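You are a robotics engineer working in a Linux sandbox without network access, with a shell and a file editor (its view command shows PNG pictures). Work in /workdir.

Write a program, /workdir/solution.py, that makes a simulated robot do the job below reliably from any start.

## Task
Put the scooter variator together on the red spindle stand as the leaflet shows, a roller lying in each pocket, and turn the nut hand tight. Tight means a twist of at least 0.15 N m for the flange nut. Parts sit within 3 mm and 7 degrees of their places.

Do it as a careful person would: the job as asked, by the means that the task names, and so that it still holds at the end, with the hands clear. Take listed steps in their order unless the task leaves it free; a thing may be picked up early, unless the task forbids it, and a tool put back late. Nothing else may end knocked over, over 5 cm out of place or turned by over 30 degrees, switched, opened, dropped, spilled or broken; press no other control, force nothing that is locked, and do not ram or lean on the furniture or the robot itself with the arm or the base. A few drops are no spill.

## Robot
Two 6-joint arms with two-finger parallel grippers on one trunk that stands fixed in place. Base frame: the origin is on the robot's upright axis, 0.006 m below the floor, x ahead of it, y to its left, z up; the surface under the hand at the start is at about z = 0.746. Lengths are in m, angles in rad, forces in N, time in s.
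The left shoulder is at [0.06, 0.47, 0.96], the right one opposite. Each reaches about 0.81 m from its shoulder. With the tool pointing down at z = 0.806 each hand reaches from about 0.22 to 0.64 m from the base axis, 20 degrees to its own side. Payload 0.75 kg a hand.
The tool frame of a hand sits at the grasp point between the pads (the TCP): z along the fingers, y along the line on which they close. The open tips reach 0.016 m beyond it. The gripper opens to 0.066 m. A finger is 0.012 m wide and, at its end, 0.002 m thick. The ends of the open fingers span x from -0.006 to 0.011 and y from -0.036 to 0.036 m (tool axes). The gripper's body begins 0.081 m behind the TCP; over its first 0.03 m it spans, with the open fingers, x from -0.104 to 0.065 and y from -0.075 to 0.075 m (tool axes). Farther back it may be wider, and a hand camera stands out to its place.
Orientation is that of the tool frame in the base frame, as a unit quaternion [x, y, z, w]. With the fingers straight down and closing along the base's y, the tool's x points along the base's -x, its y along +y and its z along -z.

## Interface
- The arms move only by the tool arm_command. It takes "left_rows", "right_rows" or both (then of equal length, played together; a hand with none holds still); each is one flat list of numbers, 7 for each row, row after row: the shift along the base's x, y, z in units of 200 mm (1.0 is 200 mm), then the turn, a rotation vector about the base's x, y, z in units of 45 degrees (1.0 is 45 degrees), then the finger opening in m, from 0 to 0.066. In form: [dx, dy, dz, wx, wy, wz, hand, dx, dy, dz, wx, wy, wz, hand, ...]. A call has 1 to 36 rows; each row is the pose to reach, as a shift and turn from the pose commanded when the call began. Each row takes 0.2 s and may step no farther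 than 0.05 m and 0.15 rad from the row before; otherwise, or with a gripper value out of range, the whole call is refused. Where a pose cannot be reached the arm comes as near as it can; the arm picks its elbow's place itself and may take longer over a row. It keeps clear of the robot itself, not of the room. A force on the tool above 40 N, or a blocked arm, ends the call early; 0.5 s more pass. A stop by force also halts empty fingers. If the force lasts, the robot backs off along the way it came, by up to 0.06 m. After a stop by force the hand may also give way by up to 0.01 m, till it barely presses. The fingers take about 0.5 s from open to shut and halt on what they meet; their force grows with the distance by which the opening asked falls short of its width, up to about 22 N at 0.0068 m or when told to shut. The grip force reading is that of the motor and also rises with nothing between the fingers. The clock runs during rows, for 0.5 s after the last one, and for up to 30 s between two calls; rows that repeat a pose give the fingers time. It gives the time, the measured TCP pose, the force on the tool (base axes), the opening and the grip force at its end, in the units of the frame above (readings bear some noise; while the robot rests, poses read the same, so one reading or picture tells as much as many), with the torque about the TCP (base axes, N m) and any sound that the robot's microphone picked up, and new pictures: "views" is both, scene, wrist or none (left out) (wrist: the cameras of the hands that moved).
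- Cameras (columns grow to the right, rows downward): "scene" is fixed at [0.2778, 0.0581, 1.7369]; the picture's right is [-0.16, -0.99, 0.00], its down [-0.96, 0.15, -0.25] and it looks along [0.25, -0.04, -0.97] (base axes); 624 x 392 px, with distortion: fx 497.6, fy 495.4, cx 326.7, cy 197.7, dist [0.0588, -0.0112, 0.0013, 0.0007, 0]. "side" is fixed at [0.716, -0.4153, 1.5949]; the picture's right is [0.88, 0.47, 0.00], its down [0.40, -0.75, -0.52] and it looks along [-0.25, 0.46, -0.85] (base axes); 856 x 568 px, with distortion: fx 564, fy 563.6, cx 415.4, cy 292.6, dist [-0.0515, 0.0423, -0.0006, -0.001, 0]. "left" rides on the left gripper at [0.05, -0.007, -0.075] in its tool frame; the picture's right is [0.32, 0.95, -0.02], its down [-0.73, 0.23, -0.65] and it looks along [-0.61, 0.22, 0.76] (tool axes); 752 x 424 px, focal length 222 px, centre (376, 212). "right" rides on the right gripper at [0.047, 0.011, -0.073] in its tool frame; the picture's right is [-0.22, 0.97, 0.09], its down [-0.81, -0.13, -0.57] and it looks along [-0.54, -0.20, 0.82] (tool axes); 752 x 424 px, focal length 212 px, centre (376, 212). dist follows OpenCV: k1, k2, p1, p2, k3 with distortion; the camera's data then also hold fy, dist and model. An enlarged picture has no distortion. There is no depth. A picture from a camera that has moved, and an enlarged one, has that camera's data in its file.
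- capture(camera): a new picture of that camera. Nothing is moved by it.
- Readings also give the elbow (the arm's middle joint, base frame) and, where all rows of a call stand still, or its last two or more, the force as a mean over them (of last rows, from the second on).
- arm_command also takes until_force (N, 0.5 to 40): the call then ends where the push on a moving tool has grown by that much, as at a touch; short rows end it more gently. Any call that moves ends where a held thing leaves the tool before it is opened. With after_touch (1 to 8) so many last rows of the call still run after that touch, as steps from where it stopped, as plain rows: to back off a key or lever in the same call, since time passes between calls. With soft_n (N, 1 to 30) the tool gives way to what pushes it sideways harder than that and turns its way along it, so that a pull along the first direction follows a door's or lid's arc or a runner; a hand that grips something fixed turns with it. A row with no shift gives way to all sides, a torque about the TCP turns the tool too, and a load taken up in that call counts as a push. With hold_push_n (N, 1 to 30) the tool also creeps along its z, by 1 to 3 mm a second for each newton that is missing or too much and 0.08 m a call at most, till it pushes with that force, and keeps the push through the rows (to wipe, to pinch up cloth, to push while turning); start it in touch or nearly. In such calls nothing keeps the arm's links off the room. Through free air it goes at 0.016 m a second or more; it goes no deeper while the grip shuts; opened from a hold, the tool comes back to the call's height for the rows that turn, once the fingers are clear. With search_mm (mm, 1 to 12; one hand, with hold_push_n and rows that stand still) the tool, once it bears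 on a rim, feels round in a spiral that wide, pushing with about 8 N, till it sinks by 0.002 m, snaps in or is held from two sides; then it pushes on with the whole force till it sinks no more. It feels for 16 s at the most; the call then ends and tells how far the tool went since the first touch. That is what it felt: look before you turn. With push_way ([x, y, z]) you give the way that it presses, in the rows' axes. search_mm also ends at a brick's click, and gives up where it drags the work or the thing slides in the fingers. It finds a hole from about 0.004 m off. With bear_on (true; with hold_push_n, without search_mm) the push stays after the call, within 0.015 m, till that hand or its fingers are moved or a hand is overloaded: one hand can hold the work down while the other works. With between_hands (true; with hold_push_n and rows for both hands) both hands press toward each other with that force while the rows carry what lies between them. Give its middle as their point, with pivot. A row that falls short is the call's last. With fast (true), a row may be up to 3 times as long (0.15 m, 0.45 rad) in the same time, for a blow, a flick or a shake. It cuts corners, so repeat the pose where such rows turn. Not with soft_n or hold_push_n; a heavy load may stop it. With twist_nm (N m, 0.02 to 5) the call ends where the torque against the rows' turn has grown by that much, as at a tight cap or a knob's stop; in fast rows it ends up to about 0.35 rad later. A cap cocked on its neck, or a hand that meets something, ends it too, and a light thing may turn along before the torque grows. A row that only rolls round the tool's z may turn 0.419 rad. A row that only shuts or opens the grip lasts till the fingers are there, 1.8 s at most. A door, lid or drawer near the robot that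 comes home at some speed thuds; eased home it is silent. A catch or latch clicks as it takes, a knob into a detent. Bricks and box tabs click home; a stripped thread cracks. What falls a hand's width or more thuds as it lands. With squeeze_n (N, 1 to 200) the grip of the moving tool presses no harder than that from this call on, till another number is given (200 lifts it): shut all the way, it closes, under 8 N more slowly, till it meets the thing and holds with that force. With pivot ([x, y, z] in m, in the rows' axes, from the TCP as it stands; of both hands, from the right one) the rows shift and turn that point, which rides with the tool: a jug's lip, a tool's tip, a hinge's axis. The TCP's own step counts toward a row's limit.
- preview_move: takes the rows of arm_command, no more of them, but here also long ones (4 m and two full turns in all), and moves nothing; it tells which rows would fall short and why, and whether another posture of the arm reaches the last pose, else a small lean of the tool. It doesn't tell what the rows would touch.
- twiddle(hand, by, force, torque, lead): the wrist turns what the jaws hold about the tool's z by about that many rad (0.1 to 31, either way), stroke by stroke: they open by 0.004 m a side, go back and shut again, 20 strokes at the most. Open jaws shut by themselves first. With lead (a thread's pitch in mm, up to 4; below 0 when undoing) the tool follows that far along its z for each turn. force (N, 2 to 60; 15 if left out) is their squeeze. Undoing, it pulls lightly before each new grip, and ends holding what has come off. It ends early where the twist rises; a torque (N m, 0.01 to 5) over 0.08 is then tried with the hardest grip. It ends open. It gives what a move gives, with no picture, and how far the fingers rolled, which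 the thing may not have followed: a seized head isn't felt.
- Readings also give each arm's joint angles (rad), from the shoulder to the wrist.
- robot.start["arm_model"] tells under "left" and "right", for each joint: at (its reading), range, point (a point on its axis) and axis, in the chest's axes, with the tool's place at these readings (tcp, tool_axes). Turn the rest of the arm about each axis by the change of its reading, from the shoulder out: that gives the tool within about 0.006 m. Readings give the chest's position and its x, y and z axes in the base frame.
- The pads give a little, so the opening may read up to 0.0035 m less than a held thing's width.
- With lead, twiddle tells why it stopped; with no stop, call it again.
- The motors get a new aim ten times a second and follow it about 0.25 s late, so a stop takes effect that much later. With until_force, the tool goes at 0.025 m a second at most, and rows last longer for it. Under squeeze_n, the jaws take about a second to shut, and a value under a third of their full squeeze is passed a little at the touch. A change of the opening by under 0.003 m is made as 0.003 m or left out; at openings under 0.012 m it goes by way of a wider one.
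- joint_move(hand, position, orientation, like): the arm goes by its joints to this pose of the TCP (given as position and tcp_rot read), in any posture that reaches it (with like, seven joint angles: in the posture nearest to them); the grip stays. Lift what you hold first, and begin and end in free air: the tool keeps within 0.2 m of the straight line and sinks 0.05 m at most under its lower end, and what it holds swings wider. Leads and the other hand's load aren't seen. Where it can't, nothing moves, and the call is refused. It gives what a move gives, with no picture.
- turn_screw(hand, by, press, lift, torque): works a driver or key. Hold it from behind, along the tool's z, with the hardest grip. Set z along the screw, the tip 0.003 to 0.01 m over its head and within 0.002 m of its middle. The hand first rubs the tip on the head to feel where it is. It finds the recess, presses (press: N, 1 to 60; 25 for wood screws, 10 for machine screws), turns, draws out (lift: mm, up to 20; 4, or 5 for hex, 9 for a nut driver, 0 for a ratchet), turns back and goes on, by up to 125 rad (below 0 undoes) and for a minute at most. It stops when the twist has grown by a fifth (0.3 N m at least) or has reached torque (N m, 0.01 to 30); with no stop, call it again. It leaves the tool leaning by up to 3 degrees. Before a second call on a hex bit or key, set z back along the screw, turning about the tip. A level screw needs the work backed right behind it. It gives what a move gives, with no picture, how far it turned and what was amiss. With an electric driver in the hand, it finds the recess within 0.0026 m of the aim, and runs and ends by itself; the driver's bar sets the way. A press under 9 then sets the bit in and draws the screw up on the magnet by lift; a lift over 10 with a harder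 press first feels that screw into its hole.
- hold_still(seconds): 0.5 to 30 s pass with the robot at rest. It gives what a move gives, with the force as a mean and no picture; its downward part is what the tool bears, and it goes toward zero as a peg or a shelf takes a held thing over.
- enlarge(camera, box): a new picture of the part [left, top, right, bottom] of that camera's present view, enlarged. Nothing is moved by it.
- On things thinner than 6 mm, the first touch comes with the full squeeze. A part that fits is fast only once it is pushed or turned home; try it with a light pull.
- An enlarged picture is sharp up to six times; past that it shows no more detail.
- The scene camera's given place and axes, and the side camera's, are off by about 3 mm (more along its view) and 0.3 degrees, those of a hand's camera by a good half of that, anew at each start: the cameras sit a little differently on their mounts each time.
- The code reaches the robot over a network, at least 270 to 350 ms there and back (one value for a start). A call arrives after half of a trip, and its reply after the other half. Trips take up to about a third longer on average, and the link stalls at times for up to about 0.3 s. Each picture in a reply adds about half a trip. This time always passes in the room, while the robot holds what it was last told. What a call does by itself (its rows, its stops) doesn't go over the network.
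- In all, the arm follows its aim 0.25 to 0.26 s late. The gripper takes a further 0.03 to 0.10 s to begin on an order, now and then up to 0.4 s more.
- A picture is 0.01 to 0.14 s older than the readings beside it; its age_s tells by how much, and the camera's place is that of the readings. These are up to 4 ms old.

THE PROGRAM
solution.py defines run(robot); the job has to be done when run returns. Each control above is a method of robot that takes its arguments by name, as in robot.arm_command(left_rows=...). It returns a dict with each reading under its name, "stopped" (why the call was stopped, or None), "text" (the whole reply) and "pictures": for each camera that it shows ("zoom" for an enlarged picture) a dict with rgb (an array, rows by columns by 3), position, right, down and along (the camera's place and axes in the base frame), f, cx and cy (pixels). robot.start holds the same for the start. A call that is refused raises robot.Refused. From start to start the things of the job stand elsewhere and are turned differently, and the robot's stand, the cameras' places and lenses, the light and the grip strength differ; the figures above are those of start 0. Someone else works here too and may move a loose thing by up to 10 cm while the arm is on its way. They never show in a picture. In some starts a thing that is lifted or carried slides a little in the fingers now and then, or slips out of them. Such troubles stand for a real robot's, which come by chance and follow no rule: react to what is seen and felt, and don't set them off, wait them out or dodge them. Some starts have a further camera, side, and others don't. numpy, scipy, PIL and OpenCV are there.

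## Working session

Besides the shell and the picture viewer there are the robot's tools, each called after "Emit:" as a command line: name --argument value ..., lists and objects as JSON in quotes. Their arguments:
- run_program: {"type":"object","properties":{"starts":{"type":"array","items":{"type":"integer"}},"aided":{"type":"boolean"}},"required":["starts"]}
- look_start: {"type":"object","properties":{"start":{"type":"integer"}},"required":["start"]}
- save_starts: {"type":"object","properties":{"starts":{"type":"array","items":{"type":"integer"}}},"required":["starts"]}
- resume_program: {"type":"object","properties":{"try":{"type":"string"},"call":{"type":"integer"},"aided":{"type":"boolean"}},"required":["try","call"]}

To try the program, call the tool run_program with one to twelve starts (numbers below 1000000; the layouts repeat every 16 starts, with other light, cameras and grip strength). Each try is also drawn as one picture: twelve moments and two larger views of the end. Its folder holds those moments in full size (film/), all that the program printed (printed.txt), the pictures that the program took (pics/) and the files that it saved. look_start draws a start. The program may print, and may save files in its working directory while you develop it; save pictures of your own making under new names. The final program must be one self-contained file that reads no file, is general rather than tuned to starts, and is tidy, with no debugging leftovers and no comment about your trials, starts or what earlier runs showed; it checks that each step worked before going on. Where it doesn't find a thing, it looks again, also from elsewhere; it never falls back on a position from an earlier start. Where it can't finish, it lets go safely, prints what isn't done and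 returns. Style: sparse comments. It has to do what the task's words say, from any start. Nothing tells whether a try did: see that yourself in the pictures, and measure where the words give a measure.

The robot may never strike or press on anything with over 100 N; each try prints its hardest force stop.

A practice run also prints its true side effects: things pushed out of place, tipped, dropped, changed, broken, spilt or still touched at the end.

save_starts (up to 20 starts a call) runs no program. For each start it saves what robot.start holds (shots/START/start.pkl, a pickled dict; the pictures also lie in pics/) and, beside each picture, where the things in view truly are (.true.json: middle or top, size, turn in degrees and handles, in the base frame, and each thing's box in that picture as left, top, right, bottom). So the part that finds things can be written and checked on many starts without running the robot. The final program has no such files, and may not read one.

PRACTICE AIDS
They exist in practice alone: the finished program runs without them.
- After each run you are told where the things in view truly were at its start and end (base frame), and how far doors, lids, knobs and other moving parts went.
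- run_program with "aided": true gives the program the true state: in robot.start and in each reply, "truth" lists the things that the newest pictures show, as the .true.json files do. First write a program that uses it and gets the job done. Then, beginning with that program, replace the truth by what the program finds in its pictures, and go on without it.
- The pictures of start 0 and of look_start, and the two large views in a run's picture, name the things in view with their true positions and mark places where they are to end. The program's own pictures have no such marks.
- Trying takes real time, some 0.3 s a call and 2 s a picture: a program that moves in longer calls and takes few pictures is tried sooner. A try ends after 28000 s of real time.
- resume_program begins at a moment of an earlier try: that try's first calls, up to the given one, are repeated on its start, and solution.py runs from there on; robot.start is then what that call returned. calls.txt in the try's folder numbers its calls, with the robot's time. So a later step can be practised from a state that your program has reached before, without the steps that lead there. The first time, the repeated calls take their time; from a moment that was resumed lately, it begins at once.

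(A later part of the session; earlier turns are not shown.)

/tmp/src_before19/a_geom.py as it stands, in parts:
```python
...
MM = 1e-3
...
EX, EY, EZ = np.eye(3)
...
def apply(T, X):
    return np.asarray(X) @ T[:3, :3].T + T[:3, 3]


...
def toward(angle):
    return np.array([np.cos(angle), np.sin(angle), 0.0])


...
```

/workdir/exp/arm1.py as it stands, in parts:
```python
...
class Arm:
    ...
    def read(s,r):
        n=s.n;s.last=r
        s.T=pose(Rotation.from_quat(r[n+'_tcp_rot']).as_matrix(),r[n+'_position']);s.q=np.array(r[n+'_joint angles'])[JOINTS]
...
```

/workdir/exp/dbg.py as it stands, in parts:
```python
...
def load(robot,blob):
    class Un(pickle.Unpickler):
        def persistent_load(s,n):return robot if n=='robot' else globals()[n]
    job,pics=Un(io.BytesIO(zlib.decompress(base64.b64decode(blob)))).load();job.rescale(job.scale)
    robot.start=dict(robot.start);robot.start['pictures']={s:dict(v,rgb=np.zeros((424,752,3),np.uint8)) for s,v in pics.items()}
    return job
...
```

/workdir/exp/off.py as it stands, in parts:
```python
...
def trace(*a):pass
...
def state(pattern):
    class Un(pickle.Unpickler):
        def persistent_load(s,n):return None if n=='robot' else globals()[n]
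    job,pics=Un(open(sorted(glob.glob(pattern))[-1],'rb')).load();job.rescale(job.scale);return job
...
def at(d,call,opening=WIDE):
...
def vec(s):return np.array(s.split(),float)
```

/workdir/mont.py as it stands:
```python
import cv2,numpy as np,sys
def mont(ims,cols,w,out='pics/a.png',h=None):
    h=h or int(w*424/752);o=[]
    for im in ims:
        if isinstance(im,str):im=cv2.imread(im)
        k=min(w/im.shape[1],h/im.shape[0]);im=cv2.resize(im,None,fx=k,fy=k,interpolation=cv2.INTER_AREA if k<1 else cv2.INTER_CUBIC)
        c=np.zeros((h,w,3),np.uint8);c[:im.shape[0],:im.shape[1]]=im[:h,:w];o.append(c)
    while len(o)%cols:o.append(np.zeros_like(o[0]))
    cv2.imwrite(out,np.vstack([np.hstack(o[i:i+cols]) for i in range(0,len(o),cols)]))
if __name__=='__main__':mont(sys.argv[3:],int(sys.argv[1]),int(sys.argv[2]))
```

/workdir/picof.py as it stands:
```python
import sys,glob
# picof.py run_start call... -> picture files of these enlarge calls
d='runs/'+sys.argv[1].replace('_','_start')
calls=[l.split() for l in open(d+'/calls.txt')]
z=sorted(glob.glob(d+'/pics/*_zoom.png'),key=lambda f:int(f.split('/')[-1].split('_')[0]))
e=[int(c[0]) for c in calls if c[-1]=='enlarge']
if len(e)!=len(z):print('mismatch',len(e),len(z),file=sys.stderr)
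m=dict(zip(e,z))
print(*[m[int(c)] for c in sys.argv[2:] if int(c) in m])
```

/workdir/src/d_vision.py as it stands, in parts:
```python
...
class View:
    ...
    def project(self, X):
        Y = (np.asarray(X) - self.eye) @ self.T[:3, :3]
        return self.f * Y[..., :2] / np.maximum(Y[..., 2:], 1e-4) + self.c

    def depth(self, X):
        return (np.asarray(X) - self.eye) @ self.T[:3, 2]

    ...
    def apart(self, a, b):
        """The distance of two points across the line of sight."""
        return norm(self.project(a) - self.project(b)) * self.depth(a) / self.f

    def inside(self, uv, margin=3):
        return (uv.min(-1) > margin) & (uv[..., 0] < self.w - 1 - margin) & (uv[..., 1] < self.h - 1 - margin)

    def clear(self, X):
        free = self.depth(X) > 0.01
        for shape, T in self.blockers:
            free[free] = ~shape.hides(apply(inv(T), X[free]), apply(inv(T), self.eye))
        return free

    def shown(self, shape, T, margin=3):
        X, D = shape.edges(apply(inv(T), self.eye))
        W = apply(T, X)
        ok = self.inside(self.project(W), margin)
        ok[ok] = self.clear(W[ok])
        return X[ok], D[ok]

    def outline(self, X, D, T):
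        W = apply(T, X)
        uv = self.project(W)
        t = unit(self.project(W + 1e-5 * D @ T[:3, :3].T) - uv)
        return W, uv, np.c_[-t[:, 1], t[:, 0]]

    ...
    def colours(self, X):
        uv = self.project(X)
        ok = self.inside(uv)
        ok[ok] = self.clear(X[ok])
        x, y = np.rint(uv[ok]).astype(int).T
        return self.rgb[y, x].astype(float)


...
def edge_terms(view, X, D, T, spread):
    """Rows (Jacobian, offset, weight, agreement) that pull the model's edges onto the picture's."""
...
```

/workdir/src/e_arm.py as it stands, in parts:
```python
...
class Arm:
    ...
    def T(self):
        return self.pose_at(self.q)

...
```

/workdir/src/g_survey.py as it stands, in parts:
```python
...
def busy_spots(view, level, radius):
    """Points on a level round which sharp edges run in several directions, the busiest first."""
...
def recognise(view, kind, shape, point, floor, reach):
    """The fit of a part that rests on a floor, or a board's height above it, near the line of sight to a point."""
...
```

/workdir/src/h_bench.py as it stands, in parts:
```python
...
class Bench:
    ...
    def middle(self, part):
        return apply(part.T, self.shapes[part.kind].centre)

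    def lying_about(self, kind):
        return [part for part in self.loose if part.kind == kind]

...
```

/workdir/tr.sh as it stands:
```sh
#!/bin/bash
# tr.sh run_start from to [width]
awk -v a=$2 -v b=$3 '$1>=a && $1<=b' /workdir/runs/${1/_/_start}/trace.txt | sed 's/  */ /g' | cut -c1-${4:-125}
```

View /workdir/pics/a.png

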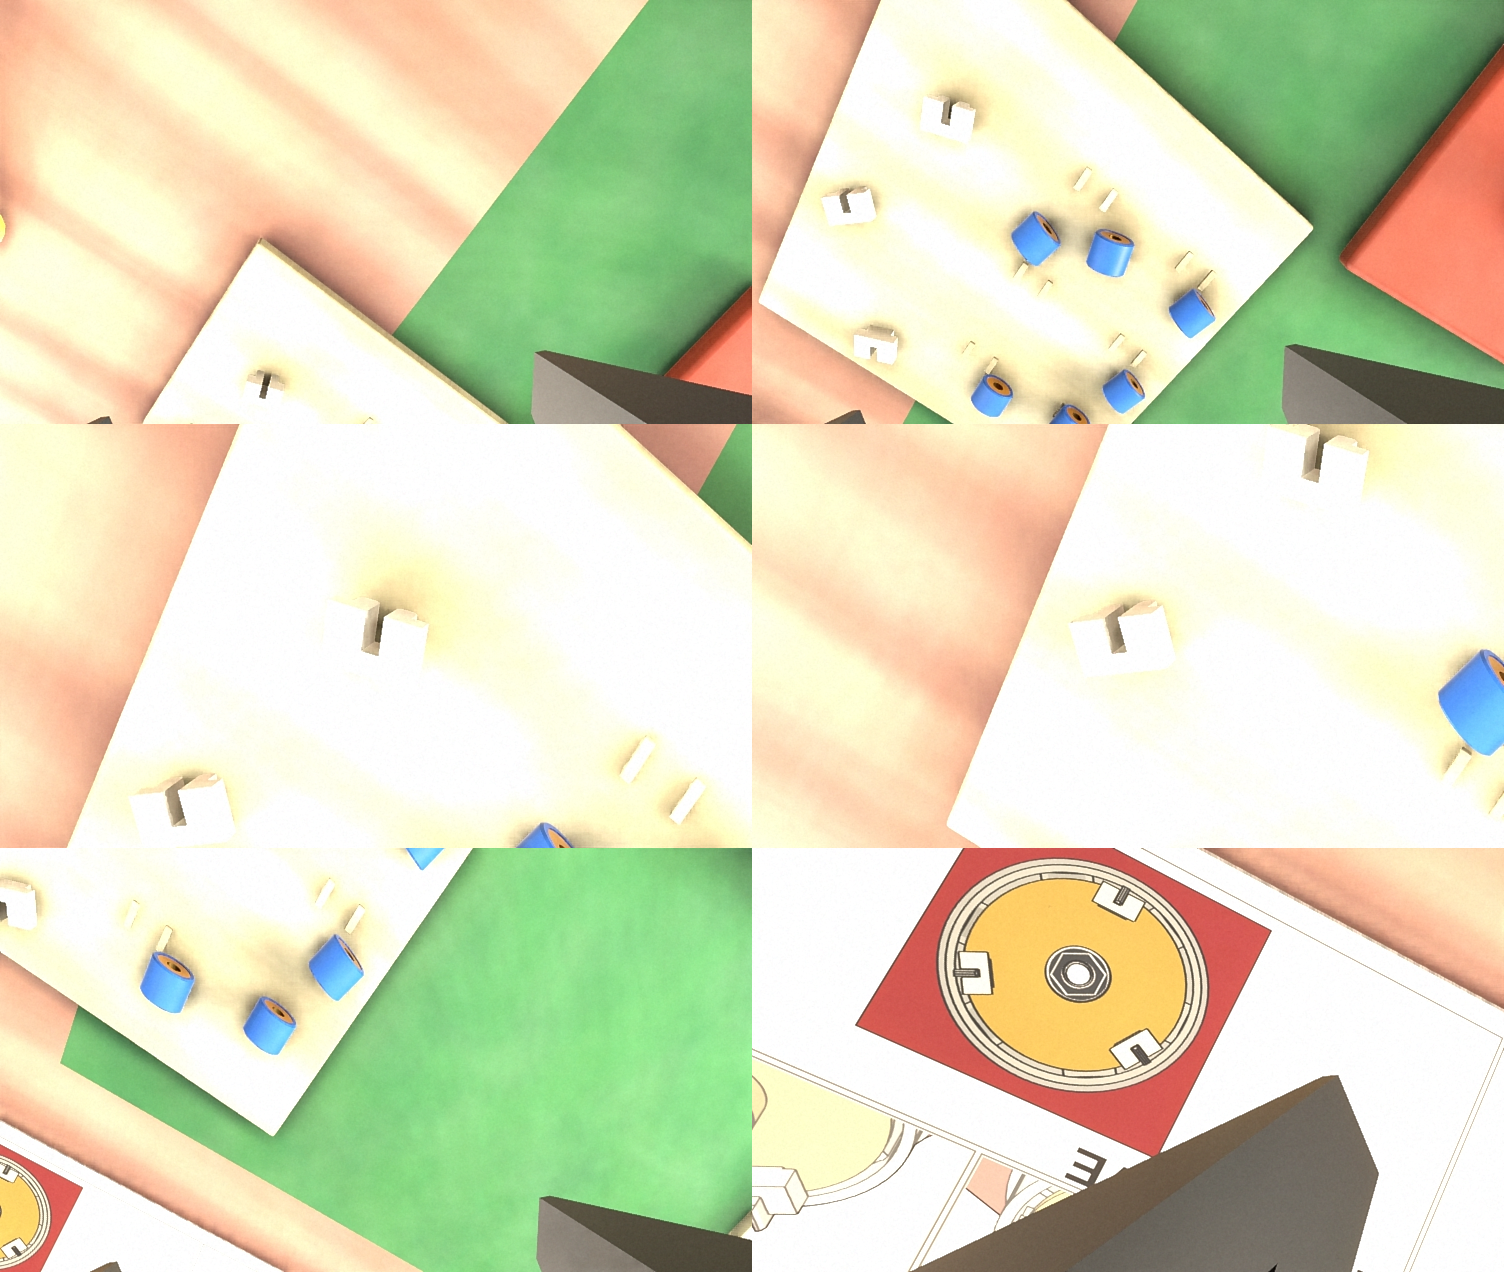

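```bash
cd /workdir && export OMP_NUM_THREADS=1 OPENBLAS_NUM_THREADS=1 && cat > /tmp/t1.py <<'E'
exec(open('exp/off.py').read())
import time
d='runs/021_start120'
calls=[int(l.split()[0]) for l in open(d+'/calls.txt') if l.split()[-1]=='enlarge']
P=np.array([.421,-.24,.756])
for c in calls:
    if not (98<=c<=125 or c>=505):continue
    try: job,arm,v=at(d,c)
    except Exception as e: print(c,e);continue
    uv=v.project(P[None])
    if not (v.inside(uv,10)[0] and v.clear(P[None])[0]):continue
    t=time.time()
    f=recognise(v,'piece',job.shapes['piece'],P,job.table,0.014)
    sp=busy_spots(v,job.table+.018,.012)[:20]
    near=[(i,round(v.apart(s,P)*1e3,1)) for i,s in enumerate(sp) if v.apart(s,P)<.02]
    print(c,arm.side,'px/mm %.1f'%(v.f/v.depth(P)*1e-3),'sc %.2f cl %.2f'%(f.score,f.closure),None if f.T is None else f.T[:3,3]*1e3,near,'%.1fs'%(time.time()-t))
E
python3 /tmp/t1.py
```

```text
100 right px/mm 2.0 sc 0.50 cl 0.18 [ 415.53 -238.57  741.22] [(1, np.float64(10.8))] 0.6s
102 right px/mm 2.5 sc 0.67 cl 0.53 [ 413.48 -238.63  746.91] [(8, np.float64(11.8))] 0.7s
108 right px/mm 4.9 sc 0.47 cl 0.14 [ 413.66 -238.79  745.63] [(0, np.float64(13.0))] 0.8s
109 right px/mm 4.9 sc 0.52 cl 0.19 [ 413.69 -238.82  745.4 ] [(2, np.float64(12.6))] 1.0s
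522 right px/mm 2.5 sc 0.52 cl 0.26 [ 414.17 -238.78  746.27] [(1, np.float64(11.7))] 0.6s
523 right px/mm 5.0 sc 0.49 cl 0.12 [ 414.14 -238.73  746.67] [(0, np.float64(12.1))] 0.7s
537 right px/mm 2.2 sc 0.46 cl 0.13 [ 414.93 -236.68  738.67] [(4, np.float64(11.9))] 0.7s
539 right px/mm 2.0 sc 0.45 cl 0.15 [ 416.44 -238.24  739.51] [(1, np.float64(11.5))] 0.6s
611 right px/mm 2.3 sc 0.50 cl 0.14 [ 414.24 -238.63  741.45] [(0, np.float64(12.5))] 1.1s
621 right px/mm 2.2 sc 0.44 cl 0.12 [ 416.46 -239.38  740.65] [(2, np.float64(9.7))] 1.1s
```

```bash
cd /workdir && ./tr.sh 021_120 433 452 150; ./tr.sh 021_120 470 486 150; awk '$1>=433 && $1<=486 && /enlarge/' runs/021_start120/calls.txt | tr '\n' ';'; cat exp/dbg.py exp/reg.py
```

```text
433 locate plate 0.83 0.72 322 [309.7 -9. 792.8] d [-0.4 -0.4 0.2] [ 0.1 -0.1 -0. ]
433 RESULT plate 0.8343 0.7227 [-0.4 -0.4 0.2] 0.1306 -0.4623
433 ===== piece 1.276
436 locate group 0.76 0.68 919 [310. -8.9 735. ] d [-0.1 -0.4 -0.4] [ 0.1 -0.1 0. ]
439 recognise piece 0.74 0.44 139 [ 464.5 -261.8 746.3] 0.1249
439 locate piece 0.74 0.43 135 [ 464.6 -261.7 746.4] d [ 0.2 -0.3 -1.3] [ 0.2 -0.4 -0.1]
439 cheapest piece 0.01389
439 grasp piece 0.01285 [ 0.5 0.6 1.6 0. 0.9 -0.2] True 0
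442 locate piece 0.80 0.65 206 [ 464.8 -261.5 745.5] d [ 0.2 0.2 -0.8] [ 0.2 -0.5 0. ]
442 cheapest piece 0.02343
442 grasp piece 0.1565 [ 0.5 0.6 1.6 0. 0.9 -0.2] True 0
445 shut 17.6 18.83 26.5 [-0.9 -0.6 0.2] [-0.3, -1.1, 2.6]
447 locate piece 0.66 0.28 132 [ 464.8 -261.8 767.6] d [-0.2 0.3 -0.5] [-0.2 0.7 -0. ]
447 hold change [-0. 0.4 0.5] [-0.3 0.7 0. ]
470 locate piece 0.85 0.76 116 [289.7 -43.1 788.6] d [0.6 0.6 1.8] [-0.5 -0.7 -0.1]
470 RESULT piece 0.8547 0.7639 [0.6 0.6 1.8] 0.8332 -0.0894
470 locate piece 0.22 0.03 198 [347.5 -8.8 799.3] d [-2.4 1.3 2.5] [-0.6 5.1 0.7]
470 ===== piece 1.275
473 recognise piece 0.74 0.53 164 [ 518.8 -228.4 746.7] 0.08541
473 locate piece 0.83 0.72 150 [ 519.3 -228.5 746.2] d [ 0.5 -0.5 -1.1] [-0.3 -1.3 -0.4]
473 cheapest piece 0.0785
473 grasp piece 0.7335 [ 0.5 0.8 1.3 -0. 1. 0.1] True 0
476 locate piece 0.80 0.62 201 [ 519.3 -228.2 745.1] d [ 0.1 0.3 -1.1] [ 0.1 -0.5 0.2]
476 cheapest piece 0.08672
476 grasp piece 0.7725 [ 0.5 0.8 1.3 -0. 1. 0.1] True 0
479 shut 17.6 18.83 27.1 [-1.1 -0.4 -1.1] [-1.6, -2.0, 2.3]
481 locate piece 0.81 0.52 119 [ 520.1 -228.5 765.6] d [ 1. 0.3 -0.4] [-0.1 -0.2 -0.6]
481 hold change [-1. -0.1 0.4] [ 0.2 -0.1 0.6]
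433 943.8 s enlarge;436 952.7 s enlarge;439 958.5 s enlarge;442 964.0 s enlarge;447 971.4 s enlarge;453 982.1 s enlarge;454 982.8 s enlarge;460 989.6 s enlarge;461 990.2 s enlarge;469 1001.8 s enlarge;470 1003.0 s enlarge;473 1008.8 s enlarge;476 1014.8 s enlarge;481 1022.2 s enlarge;

# ---------------------------------------------------------------- development only
import pickle,time,traceback,os,resource,io,base64,zlib
np.set_printoptions(precision=1,suppress=True,linewidth=200)
TR=open('trace.txt','w');NP=[0];NC=[0];JOB=[None];QUIET=[0];SET=[]
def trace(*a):
    if a==(None,):return
    if a[0]=='SETBACK':SET.append('%d:%s'%(NC[0],a[1][:60]))
    print('%d'%NC[0],*[('%.4g'%x if isinstance(x,float) else x) for x in a],file=TR,flush=True)
def overlay(view,items,text):
    im=np.ascontiguousarray(view.rgb[...,::-1])
    for S,T in items:
        if T is None:continue
        X,D=view.shown(S,T)
        if not len(X):continue
        _,uv,n=view.outline(X,D,T);off,cl=view.nearest_edges(uv,n,1.5)
        for u,o,c in zip(uv,off,cl):cv2.circle(im,tuple(np.rint(u*16).astype(int).tolist()),16,(0,255,0) if c>.3 and abs(o)<1.5 else (0,0,255),-1,cv2.LINE_AA,4)
    NP[0]+=1;text='%d %s'%(NC[0],text)
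    cv2.putText(im,text,(5,24),0,.8,(0,0,0),5);cv2.putText(im,text,(5,24),0,.8,(0,255,255),2)
    cv2.imwrite('o%04d_%03d.jpg'%(NC[0],NP[0]),im,[cv2.IMWRITE_JPEG_QUALITY,80])
def kind_of(S):return next((k for k,v in JOB[0].shapes.items() if v is S),'group')
_locate=locate;_recognise=recognise;_note_part=Bench.note_part;_scan=Bench.scan;_init=Job.__init__
def locate(view,shape,guesses,*a,**k):
    f=_locate(view,shape,guesses,*a,**k)
    if not QUIET[0]:
        g=gap(guesses[len(guesses)//2],f.T)
        trace('  locate',kind_of(shape),'%.2f %.2f'%(f.score,f.closure),f.count,f.T[:3,3]*1e3,'d',g[:3]*1e3,g[3:]/DEG)
        overlay(view,[(shape,f.T)],'%s %.2f'%(kind_of(shape),f.score))
    return f
def recognise(view,kind,shape,*a):
    QUIET[0]+=1;f=_recognise(view,kind,shape,*a);QUIET[0]-=1
    if not QUIET[0]:
        trace('  recognise',kind,'%.2f %.2f'%(f.score,f.closure),f.count,*([] if f.T is None else [f.T[:3,3]*1e3,angle_between(f.T[:3,2],EZ)/DEG]))
        overlay(view,[(shape,f.T)],'%s %.2f'%(kind,f.score))
    return f
def scan(*a):
    QUIET[0]+=1
    try:return _scan(*a)
    finally:QUIET[0]-=1
def init(self,r):JOB[0]=self;_init(self,r)
Bench.scan=scan;Job.__init__=init
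class Spy:
    def __init__(s,r):s.r=r;s.start=r.start;s.Refused=r.Refused;s.time=0
    def __getattr__(s,n):
        def call(**k):
            try:r=getattr(s.r,n)(**k)
            except s.Refused as e:trace('REFUSED',n,e);raise
            if NC[0]==1250:NC[0]+=1;raise Defeat('the cap on calls is reached')
            NC[0]+=1;s.time=r.get('time',s.time)
            extra=[l for l in r['text'].split('\n') if not l.startswith(('time','left_','right_','chest','left joints','right joints','truth'))]
            if extra and n not in('enlarge','capture'):trace('   >',n,' | '.join(extra)[:400])
            return r
        return call
class Pk(pickle.Pickler):
    def persistent_id(s,o):
        if isinstance(o,Spy):return 'robot'
        if isinstance(o,type) and globals().get(o.__name__) is o and o in(Job,Arm,Chain,Part):return o.__name__
def save(job,name):
    shapes,job.shapes=job.shapes,None
    pics={s:{k:v for k,v in job.robot.start['pictures'][s].items() if k!='rgb'} for s in('left','right')}
    for a in job.arms:a.reply={k:v for k,v in a.reply.items() if k!='pictures'}
    Pk(open('state_%04d_%s.pkl'%(NC[0],name),'wb'),2).dump((job,pics));job.shapes=shapes
def load(robot,blob):
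    class Un(pickle.Unpickler):
        def persistent_load(s,n):return robot if n=='robot' else globals()[n]
    job,pics=Un(io.BytesIO(zlib.decompress(base64.b64decode(blob)))).load();job.rescale(job.scale)
    robot.start=dict(robot.start);robot.start['pictures']={s:dict(v,rgb=np.zeros((424,752,3),np.uint8)) for s,v in pics.items()}
    return job
_run=run
def run(robot):
    t0=time.time();robot=Spy(robot)
    try:
        if 'STATE' in globals():
            NC[0]=CALL;job=JOB[0]=load(robot,STATE)
            if 'rest' in globals():rest(job)
            else:
                Job.wake=Job.get_bearings=lambda s:None
                try:job.work()
                finally:job.withdraw()
        else:_run(robot)
        save(JOB[0],'end')
    except Exception:
        trace(traceback.format_exc());print(traceback.format_exc().strip().split('\n')[-1][-150:])
    print('calls %d sim %.0f real %.0f cpu %.0f'%(NC[0],robot.time,time.time()-t0,time.process_time()),len(SET),'setbacks')
exec(open('/workdir/exp/off.py').read())
import time
# build: reg.py make ; test: reg.py K N
if sys.argv[1]=='make':
    S=[]
    for d in sorted(glob.glob('runs/019_start*')):
        L=open(d+'/trace.txt').read();seen=[]
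        for c,k,s,cl,p in re.findall(r'(?m)^(\d+) +recognise (\w+) (\S+) (\S+) \d+ \[(.*?)\]',L):
            p=vec(p)*MM
            if apart(p,WORK_PLACE)<.07 or sum(apart(p,o)<.006 for o in seen)>0:continue
            seen.append(p);job,arm,v=at(d,int(c));sh=job.shapes[k]
            ce=v.on_level((v.w/2,v.h/2),p[2]+sh.centre[2]) if k not in LARGE else p+sh.centre
            S.append((d[14:],int(c),k,float(s)+float(cl),picfile(d,int(c)),v.T,arm.T,ce,job.table,job.scale))
    pickle.dump(S,open('/tmp/reg.pkl','wb'));print(len(S))
else:
    for e in sys.argv[2:]:exec(e)
    R=[];t=time.time()
    for n,c,k,q,f,T,tool,ce,table,scale in pickle.load(open('/tmp/reg.pkl','rb')):
        v=View(loadpic(f[:-4]),T);v.blockers=[(finger_shape(WIDE,.7),tool)]
        fit=recognise(v,k,part_shapes(scale)[k],ce,table,.014);R.append((n,c,k,q,fit.quality,fit.support))
    pickle.dump(R,open('/tmp/reg_%s.pkl'%sys.argv[1],'wb'))
    print(sys.argv[1],'%.0fs'%(time.time()-t),{k:'%.2f'%np.mean([r[4] for r in R if r[2]==k]) for k in COUNTS},['%s_%d %s %.2f'%(r[0],r[1],r[2],r[4]) for r in R if r[4]<1.0])
```

```bash
cd /workdir && python3 mont.py 3 500 $(python3 picof.py 021_120 439 442 473 522 523 537 539 611 621)
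```

```text
(no output)
```

View /workdir/pics/a.png

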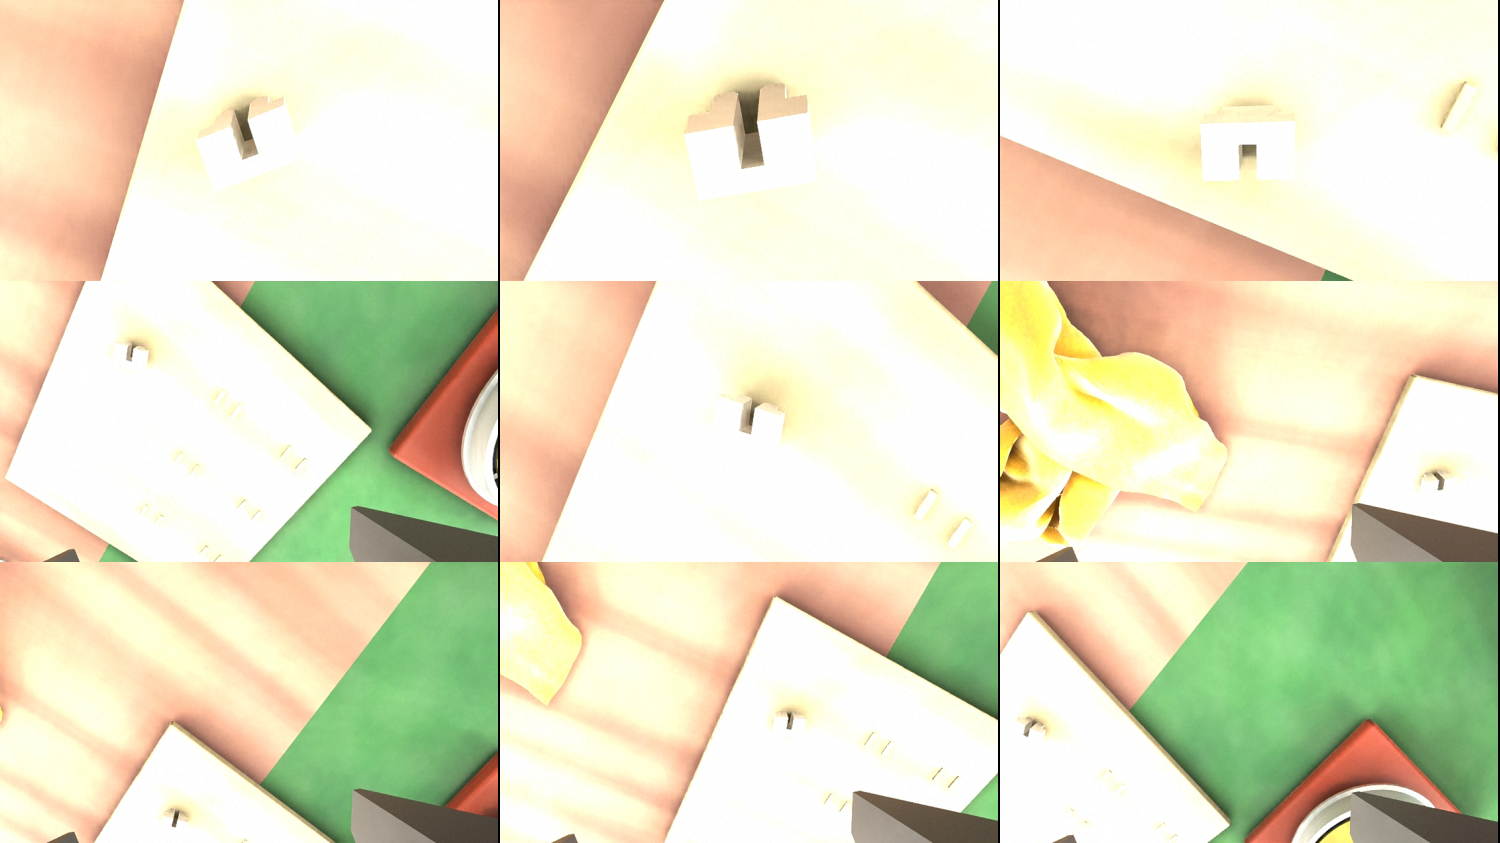

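```bash
cd /workdir && ls shots | tr '\n' ' '; python3 - <<'E'
import glob,json,collections
D=collections.defaultdict(list)
for f in glob.glob('shots/*/pics/*scene*.true.json'):
    t=json.load(open(f))
    t=t if isinstance(t,list) else t.get('things',t)
    for o in t:
        D[o.get('name')].append(o)
for k,v in D.items():print(k,len(v),{a:b for a,b in v[0].items() if a not in('name','box')})
E
python3 mont.py 4 376 $(for i in 0 1 2 3 4 5 6 7 8 9 10 11 12 13 14 15; do ls shots/$i/pics/*scene.png; done)
```

```text
0 1 10 100 1000 1001 1002 1003 11 12 13 14 15 16 18 2 20 3 32 36 4 5 52 54321 6 7 777777 8 9 99999 spindle stand 30 {'centre': [0.513, 0.083, 0.779], 'size': [0.12, 0.12, 0.092], 'yaw': -177.0, 'tilt': 0, 'foot_top_z': [0.733, 0.825]}
drive boss 30 {'centre': [0.634, 0.226, 0.759], 'size': [0.023, 0.023, 0.034], 'yaw': -8.0, 'tilt': 0, 'foot_top_z': [0.742, 0.776]}
sliding sheave 30 {'centre': [0.458, 0.371, 0.765], 'size': [0.103, 0.103, 0.045], 'yaw': 40.0, 'tilt': 0, 'foot_top_z': [0.742, 0.787]}
blue roller 180 {'centre': [0.496, -0.104, 0.751], 'size': [0.017, 0.017, 0.013], 'yaw': 70.0, 'tilt': 90, 'foot_top_z': [0.741, 0.761]}
ramp plate 30 {'centre': [0.645, 0.375, 0.749], 'size': [0.085, 0.084, 0.015], 'yaw': -150.0, 'tilt': 12, 'foot_top_z': [0.729, 0.768]}
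slide piece 90 {'centre': [0.558, -0.279, 0.75], 'size': [0.011, 0.018, 0.015], 'yaw': 162.0, 'tilt': 0, 'foot_top_z': [0.742, 0.758]}
spacer 30 {'centre': [0.449, 0.271, 0.747], 'size': [0.025, 0.025, 0.009], 'yaw': -14.0, 'tilt': 0, 'foot_top_z': [0.742, 0.751]}
flange nut 30 {'centre': [0.537, 0.237, 0.748], 'size': [0.024, 0.024, 0.011], 'yaw': -7.0, 'tilt': 0, 'foot_top_z': [0.742, 0.753]}
sheave board 6 {'centre': [0.539, 0.294, 0.738], 'size': [0.189, 0.232, 0.01], 'yaw': -102.0, 'tilt': 0, 'foot_top_z': [0.733, 0.742]}
roller board 24 {'centre': [0.471, -0.247, 0.741], 'size': [0.21, 0.2, 0.013], 'yaw': -101.0, 'tilt': 0, 'foot_top_z': [0.735, 0.748]}
```

View /workdir/pics/a.png

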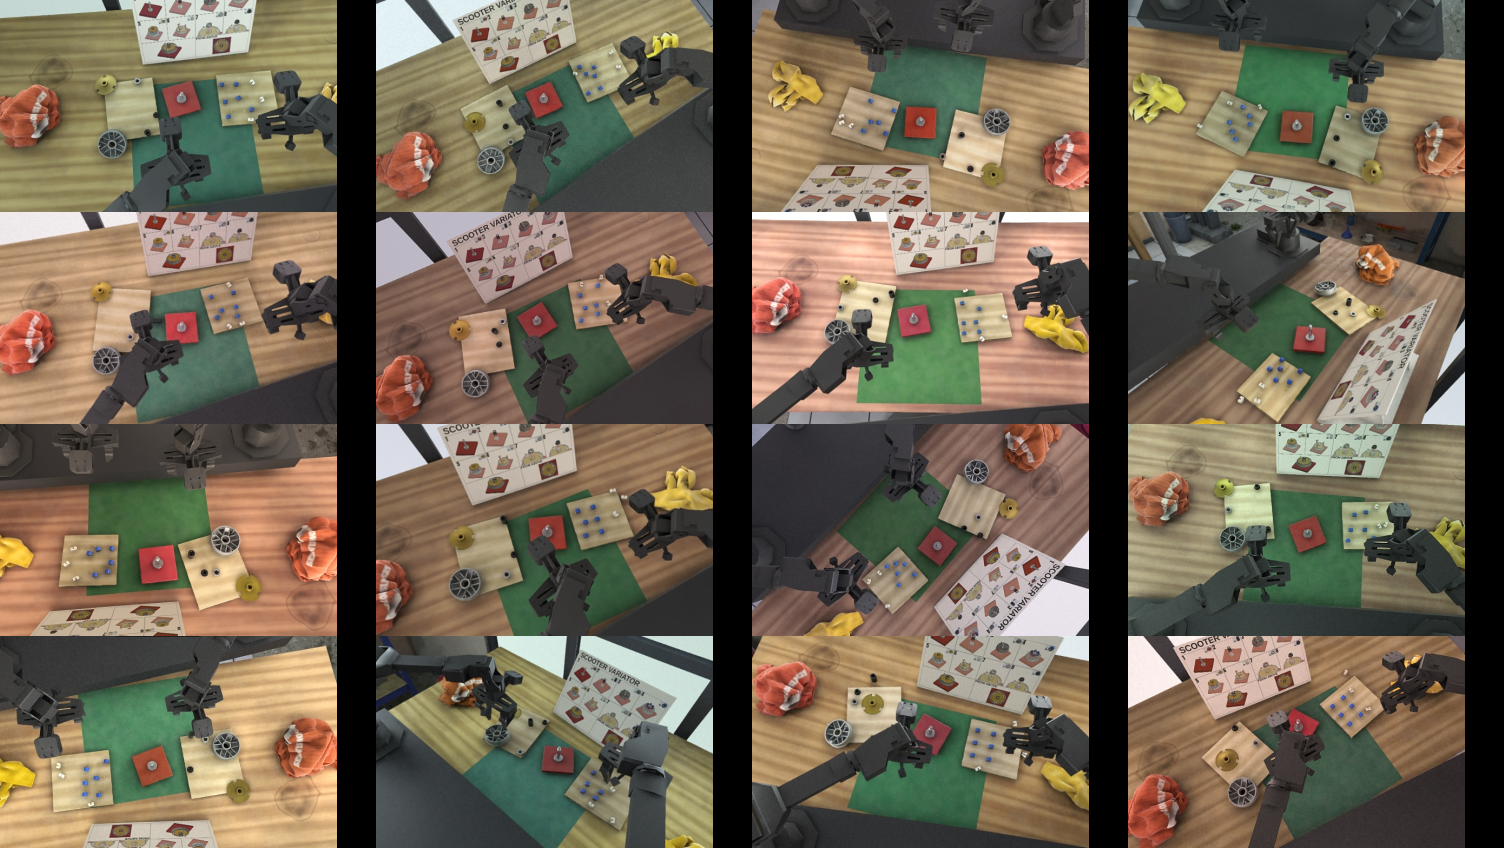

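```bash
cd /workdir && export OMP_NUM_THREADS=1 OPENBLAS_NUM_THREADS=1 && cat > exp/wash.py <<'E'
exec(open('/workdir/exp/off.py').read())
import time
# candidates for pieces in survey tiles, as taken and with more exposure
R=[];half=int(sys.argv[1])
for d in sorted(glob.glob('runs/021_start*')+glob.glob('runs/019_start*'))[half::2]:
    fs=sorted(glob.glob(d+'/state_*_0.pkl'))
    if not fs:continue
    end=int(fs[0].split('state_')[1][:4]);job=state(fs[0])
    L=[l.split() for l in open(d+'/calls.txt')]
    calls=[int(b[0]) for a,b in zip(L,L[1:]) if b[-1]=='enlarge' and a[-1]!='enlarge' and int(b[0])<=end][-8:]
    true=[vec(p)*MM for q,p in re.findall(r'seen piece (\S+) \[(.*?)\]',open(d+'/trace.txt').read()) if float(q)>1.2]
    if d.endswith('120'):true.append(np.array([.414,-.2386,.754]));calls+=[522,537,539,611,621]
    # exposure that blows the board out
    cols=[]
    for c in calls:
        _,arm,v=at(d,c)
        for p in job.lying_about('roller'):
            cols+=list(v.colours(np.array([job.middle(p)+.025*toward(a)-.009*EZ for a in np.arange(0,6.2,.5)])))
    g=np.median(np.array(cols)[:,2]) if cols else 200
    for gain in ([1,265/g] if not d.endswith('120') else [1]):
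        for c in calls:
            _,arm,v=at(d,c);v.rgb=np.clip(v.rgb*float(gain),0,255).astype(np.uint8)
            for s in busy_spots(v,job.table+.018,.012)[:20]:
                f=recognise(v,'piece',job.shapes['piece'],s,job.table,job.shapes['piece'].radius)
                t=min([v.apart(s if f.T is None else apply(f.T,job.shapes['piece'].centre),p) for p in true]+[1])
                if f.T is not None:R.append((d,c,gain,f.T,f.score,f.closure,t))
    pickle.dump(R,open('/tmp/wash%d.pkl'%half,'wb'))
E
(timeout 570 python3 exp/wash.py 0 & timeout 570 python3 exp/wash.py 1; wait); python3 -c "
import pickle
for h in (0,1):
    R=pickle.load(open('/tmp/wash%d.pkl'%h,'rb'));print(len(R),sorted({(r[0][5:],round(r[2],2)) for r in R if r[2]!=1}))"
```

```text
390 [('019_start112', np.float64(1.45)), ('019_start116', np.float64(1.66))]
591 [('019_start113', np.float64(1.48)), ('019_start117', np.float64(1.46)), ('019_start119', np.float64(1.48)), ('019_start122', np.float64(2.22))]Traceback (most recent call last):
  File "/workdir/exp/wash.py", line 16, in <module>
    _,arm,v=at(d,c)
            ~~^^^^^
  File "<string>", line 33, in at
  File "<string>", line 30, in picfile
KeyError: 522
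```

```bash
cd /workdir && export OMP_NUM_THREADS=1 OPENBLAS_NUM_THREADS=1 && sed -e "s/sorted(glob.glob('runs\/021_start\*')+glob.glob('runs\/019_start\*'))\[half::2\]/[['runs\/021_start120','runs\/021_start2','runs\/021_start118'],['runs\/021_start121','runs\/021_start123','runs\/021_start124']][half-2]/" exp/wash.py > /tmp/wash2.py && (timeout 500 python3 /tmp/wash2.py 2 & timeout 500 python3 /tmp/wash2.py 3; wait); cat > /tmp/wash3.py <<'E'
exec(open('/workdir/exp/off.py').read())
R=sum((pickle.load(open('/tmp/wash%d.pkl'%h,'rb')) for h in range(4)),[])
O=[];last=None
for d,c,gain,T,sc,cl,t in R:
    if sc<.33:continue
    if last!=(d,c,gain):
        job,arm,v=at(d,c);v.rgb=np.clip(v.rgb*float(gain),0,255).astype(np.uint8);last=(d,c,gain)
        white=cv2.blur(v.rgb,(3,3))[...,1]>250
    X,D=v.shown(job.shapes['piece'],T);_,uv,n=v.outline(X,D,T);ag=edge_terms(v,X,D,T,1.5)[3]
    def w(k):
        p=np.rint(np.clip(uv+k*n,0,[v.w-1,v.h-1])).astype(int);return white[p[:,1],p[:,0]]
    blank=w(3)&w(-3)
    O.append((d[5:],c,gain,sc,cl,t,blank.mean(),ag[~blank].mean() if (~blank).any() else 0,(ag*~blank).mean(),T))
pickle.dump(O,open('/tmp/washO.pkl','wb'))
E
python3 /tmp/wash3.py; python3 - <<'E'
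import pickle,numpy as np
O=pickle.load(open('/tmp/washO.pkl','rb'))
T=[o for o in O if o[5]<.005];F=[o for o in O if o[5]>.02]
print(len(T),len(F))
for name,S in(('true',[o for o in T if o[3]+o[4]<.95]),('false',sorted([o for o in F if o[6]>.15],key=lambda o:-(o[8]+.5*o[6]))[:22])):
    print(name)
    for o in S:print(o[0][4:],o[1],'g%.2f sc %.2f cl %.2f blank %.2f rest %.2f'%(o[2],o[3],o[4],o[6],o[7]),np.round(o[9][:3,3]*1e3))
E
```

```text
93 855
true
start112 121 g1.00 sc 0.58 cl 0.23 blank 0.01 rest 0.58 [ 431. -241.  752.]
start112 124 g1.00 sc 0.72 cl 0.20 blank 0.09 rest 0.77 [ 572. -279.  754.]
start112 124 g1.00 sc 0.38 cl 0.16 blank 0.03 rest 0.36 [ 497. -299.  767.]
start112 124 g1.45 sc 0.38 cl 0.07 blank 0.33 rest 0.51 [ 570. -280.  767.]
start112 138 g1.45 sc 0.48 cl 0.22 blank 0.41 rest 0.62 [ 571. -279.  757.]
start112 141 g1.45 sc 0.46 cl 0.25 blank 0.27 rest 0.70 [ 430. -244.  747.]
start112 141 g1.45 sc 0.42 cl 0.22 blank 0.66 rest 0.71 [ 499. -300.  757.]
start112 144 g1.45 sc 0.38 cl 0.01 blank 0.47 rest 0.72 [ 432. -238.  754.]
start113 98 g1.00 sc 0.58 cl 0.12 blank 0.00 rest 0.51 [ 449. -313.  746.]
start113 117 g1.48 sc 0.54 cl 0.25 blank 0.51 rest 0.76 [ 453. -317.  748.]
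start113 121 g1.48 sc 0.36 cl 0.11 blank 0.41 rest 0.47 [ 456. -315.  756.]
start117 102 g1.00 sc 0.58 cl 0.29 blank 0.00 rest 0.53 [ 447. -239.  749.]
start117 127 g1.00 sc 0.58 cl 0.28 blank 0.00 rest 0.49 [ 445. -240.  749.]
start117 102 g1.46 sc 0.42 cl 0.01 blank 0.78 rest 0.81 [ 449. -240.  753.]
start117 105 g1.46 sc 0.50 cl 0.41 blank 0.37 rest 0.61 [ 548. -280.  758.]
start117 105 g1.46 sc 0.37 cl 0.26 blank 0.71 rest 0.46 [ 444. -239.  761.]
start117 122 g1.46 sc 0.35 cl 0.12 blank 0.42 rest 0.55 [ 570. -197.  747.]
start119 122 g1.00 sc 0.59 cl 0.24 blank 0.15 rest 0.64 [ 514. -207.  750.]
start119 116 g1.48 sc 0.53 cl 0.22 blank 0.10 rest 0.55 [ 460. -234.  752.]
start119 116 g1.48 sc 0.40 cl 0.03 blank 0.35 rest 0.55 [ 513. -203.  754.]
start119 116 g1.48 sc 0.40 cl 0.08 blank 0.75 rest 0.85 [ 491. -162.  749.]
start119 133 g1.48 sc 0.56 cl 0.37 blank 0.10 rest 0.57 [ 464. -240.  749.]
start122 97 g1.00 sc 0.46 cl 0.21 blank 0.00 rest 0.44 [ 439. -234.  767.]
start122 97 g2.22 sc 0.60 cl 0.01 blank 0.88 rest 0.98 [ 430. -237.  754.]
start122 100 g2.22 sc 0.38 cl 0.09 blank 0.72 rest 0.66 [ 428. -287.  753.]
start122 100 g2.22 sc 0.42 cl 0.34 blank 0.93 rest 0.58 [ 437. -234.  760.]
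start122 114 g2.22 sc 0.35 cl 0.03 blank 0.66 rest 0.75 [ 555. -310.  763.]
start122 117 g2.22 sc 0.45 cl 0.31 blank 0.78 rest 0.49 [ 439. -236.  752.]
start122 117 g2.22 sc 0.46 cl 0.04 blank 0.77 rest 0.44 [ 430. -290.  747.]
start120 100 g1.00 sc 0.49 cl 0.16 blank 0.29 rest 0.64 [ 413. -239.  746.]
start120 130 g1.00 sc 0.54 cl 0.22 blank 0.32 rest 0.70 [ 413. -239.  744.]
start120 522 g1.00 sc 0.52 cl 0.28 blank 0.48 rest 0.62 [ 414. -239.  748.]
start120 537 g1.00 sc 0.47 cl 0.13 blank 0.38 rest 0.73 [ 414. -238.  742.]
start120 539 g1.00 sc 0.46 cl 0.15 blank 0.30 rest 0.62 [ 414. -239.  744.]
start120 611 g1.00 sc 0.49 cl 0.15 blank 0.32 rest 0.57 [ 413. -239.  745.]
start120 621 g1.00 sc 0.45 cl 0.14 blank 0.37 rest 0.72 [ 415. -239.  743.]
start2 102 g1.87 sc 0.45 cl 0.17 blank 0.47 rest 0.62 [ 539. -252.  746.]
start2 118 g1.87 sc 0.44 cl 0.06 blank 0.61 rest 0.63 [ 539. -255.  751.]
start121 123 g1.70 sc 0.48 cl 0.25 blank 0.42 rest 0.59 [ 484. -210.  761.]
start121 136 g1.70 sc 0.45 cl 0.23 blank 0.55 rest 0.79 [ 484. -209.  761.]
false
start120 112 g1.00 sc 0.54 cl 0.00 blank 0.29 rest 0.95 [620. -75. 749.]
start117 122 g1.46 sc 0.57 cl 0.00 blank 0.33 rest 0.97 [ 563. -247.  747.]
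start112 138 g1.45 sc 0.50 cl 0.00 blank 0.27 rest 0.91 [ 716. -202.  739.]
start2 116 g1.87 sc 0.42 cl 0.00 blank 0.33 rest 0.93 [ 562. -322.  750.]
start117 119 g1.46 sc 0.43 cl 0.00 blank 0.28 rest 0.87 [ 705. -150.  744.]
start119 122 g1.48 sc 0.43 cl 0.00 blank 0.33 rest 0.89 [423. -59. 753.]
start122 114 g2.22 sc 0.42 cl 0.01 blank 0.40 rest 0.94 [ 575. -318.  749.]
start120 522 g1.00 sc 0.43 cl 0.01 blank 0.32 rest 0.88 [ 375. -108.  750.]
start113 117 g1.48 sc 0.43 cl 0.00 blank 0.37 rest 0.90 [ 540. -357.  744.]
start112 138 g1.45 sc 0.40 cl 0.00 blank 0.43 rest 0.94 [ 605. -357.  745.]
start120 102 g1.00 sc 0.43 cl 0.01 blank 0.32 rest 0.87 [ 375. -108.  749.]
start112 121 g1.45 sc 0.38 cl 0.00 blank 0.50 rest 0.99 [ 238. -244.  749.]
start117 127 g1.46 sc 0.42 cl 0.00 blank 0.42 rest 0.92 [ 352. -267.  755.]
start112 121 g1.45 sc 0.40 cl 0.00 blank 0.42 rest 0.92 [ 417. -341.  755.]
start121 128 g1.70 sc 0.40 cl 0.01 blank 0.42 rest 0.91 [424. -51. 764.]
start117 119 g1.00 sc 0.43 cl 0.00 blank 0.21 rest 0.80 [ 706. -149.  741.]
start120 116 g1.00 sc 0.42 cl 0.00 blank 0.44 rest 0.92 [630. -97. 749.]
start119 127 g1.48 sc 0.46 cl 0.00 blank 0.38 rest 0.87 [688.   6. 743.]
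start124 105 g2.25 sc 0.43 cl 0.01 blank 0.27 rest 0.82 [417. 222. 738.]
start117 105 g1.46 sc 0.41 cl 0.00 blank 0.33 rest 0.84 [424. -96. 753.]
start119 127 g1.48 sc 0.39 cl 0.00 blank 0.42 rest 0.89 [580. -31. 738.]
start2 102 g1.87 sc 0.39 cl 0.00 blank 0.42 rest 0.89 [424. -87. 746.]
```

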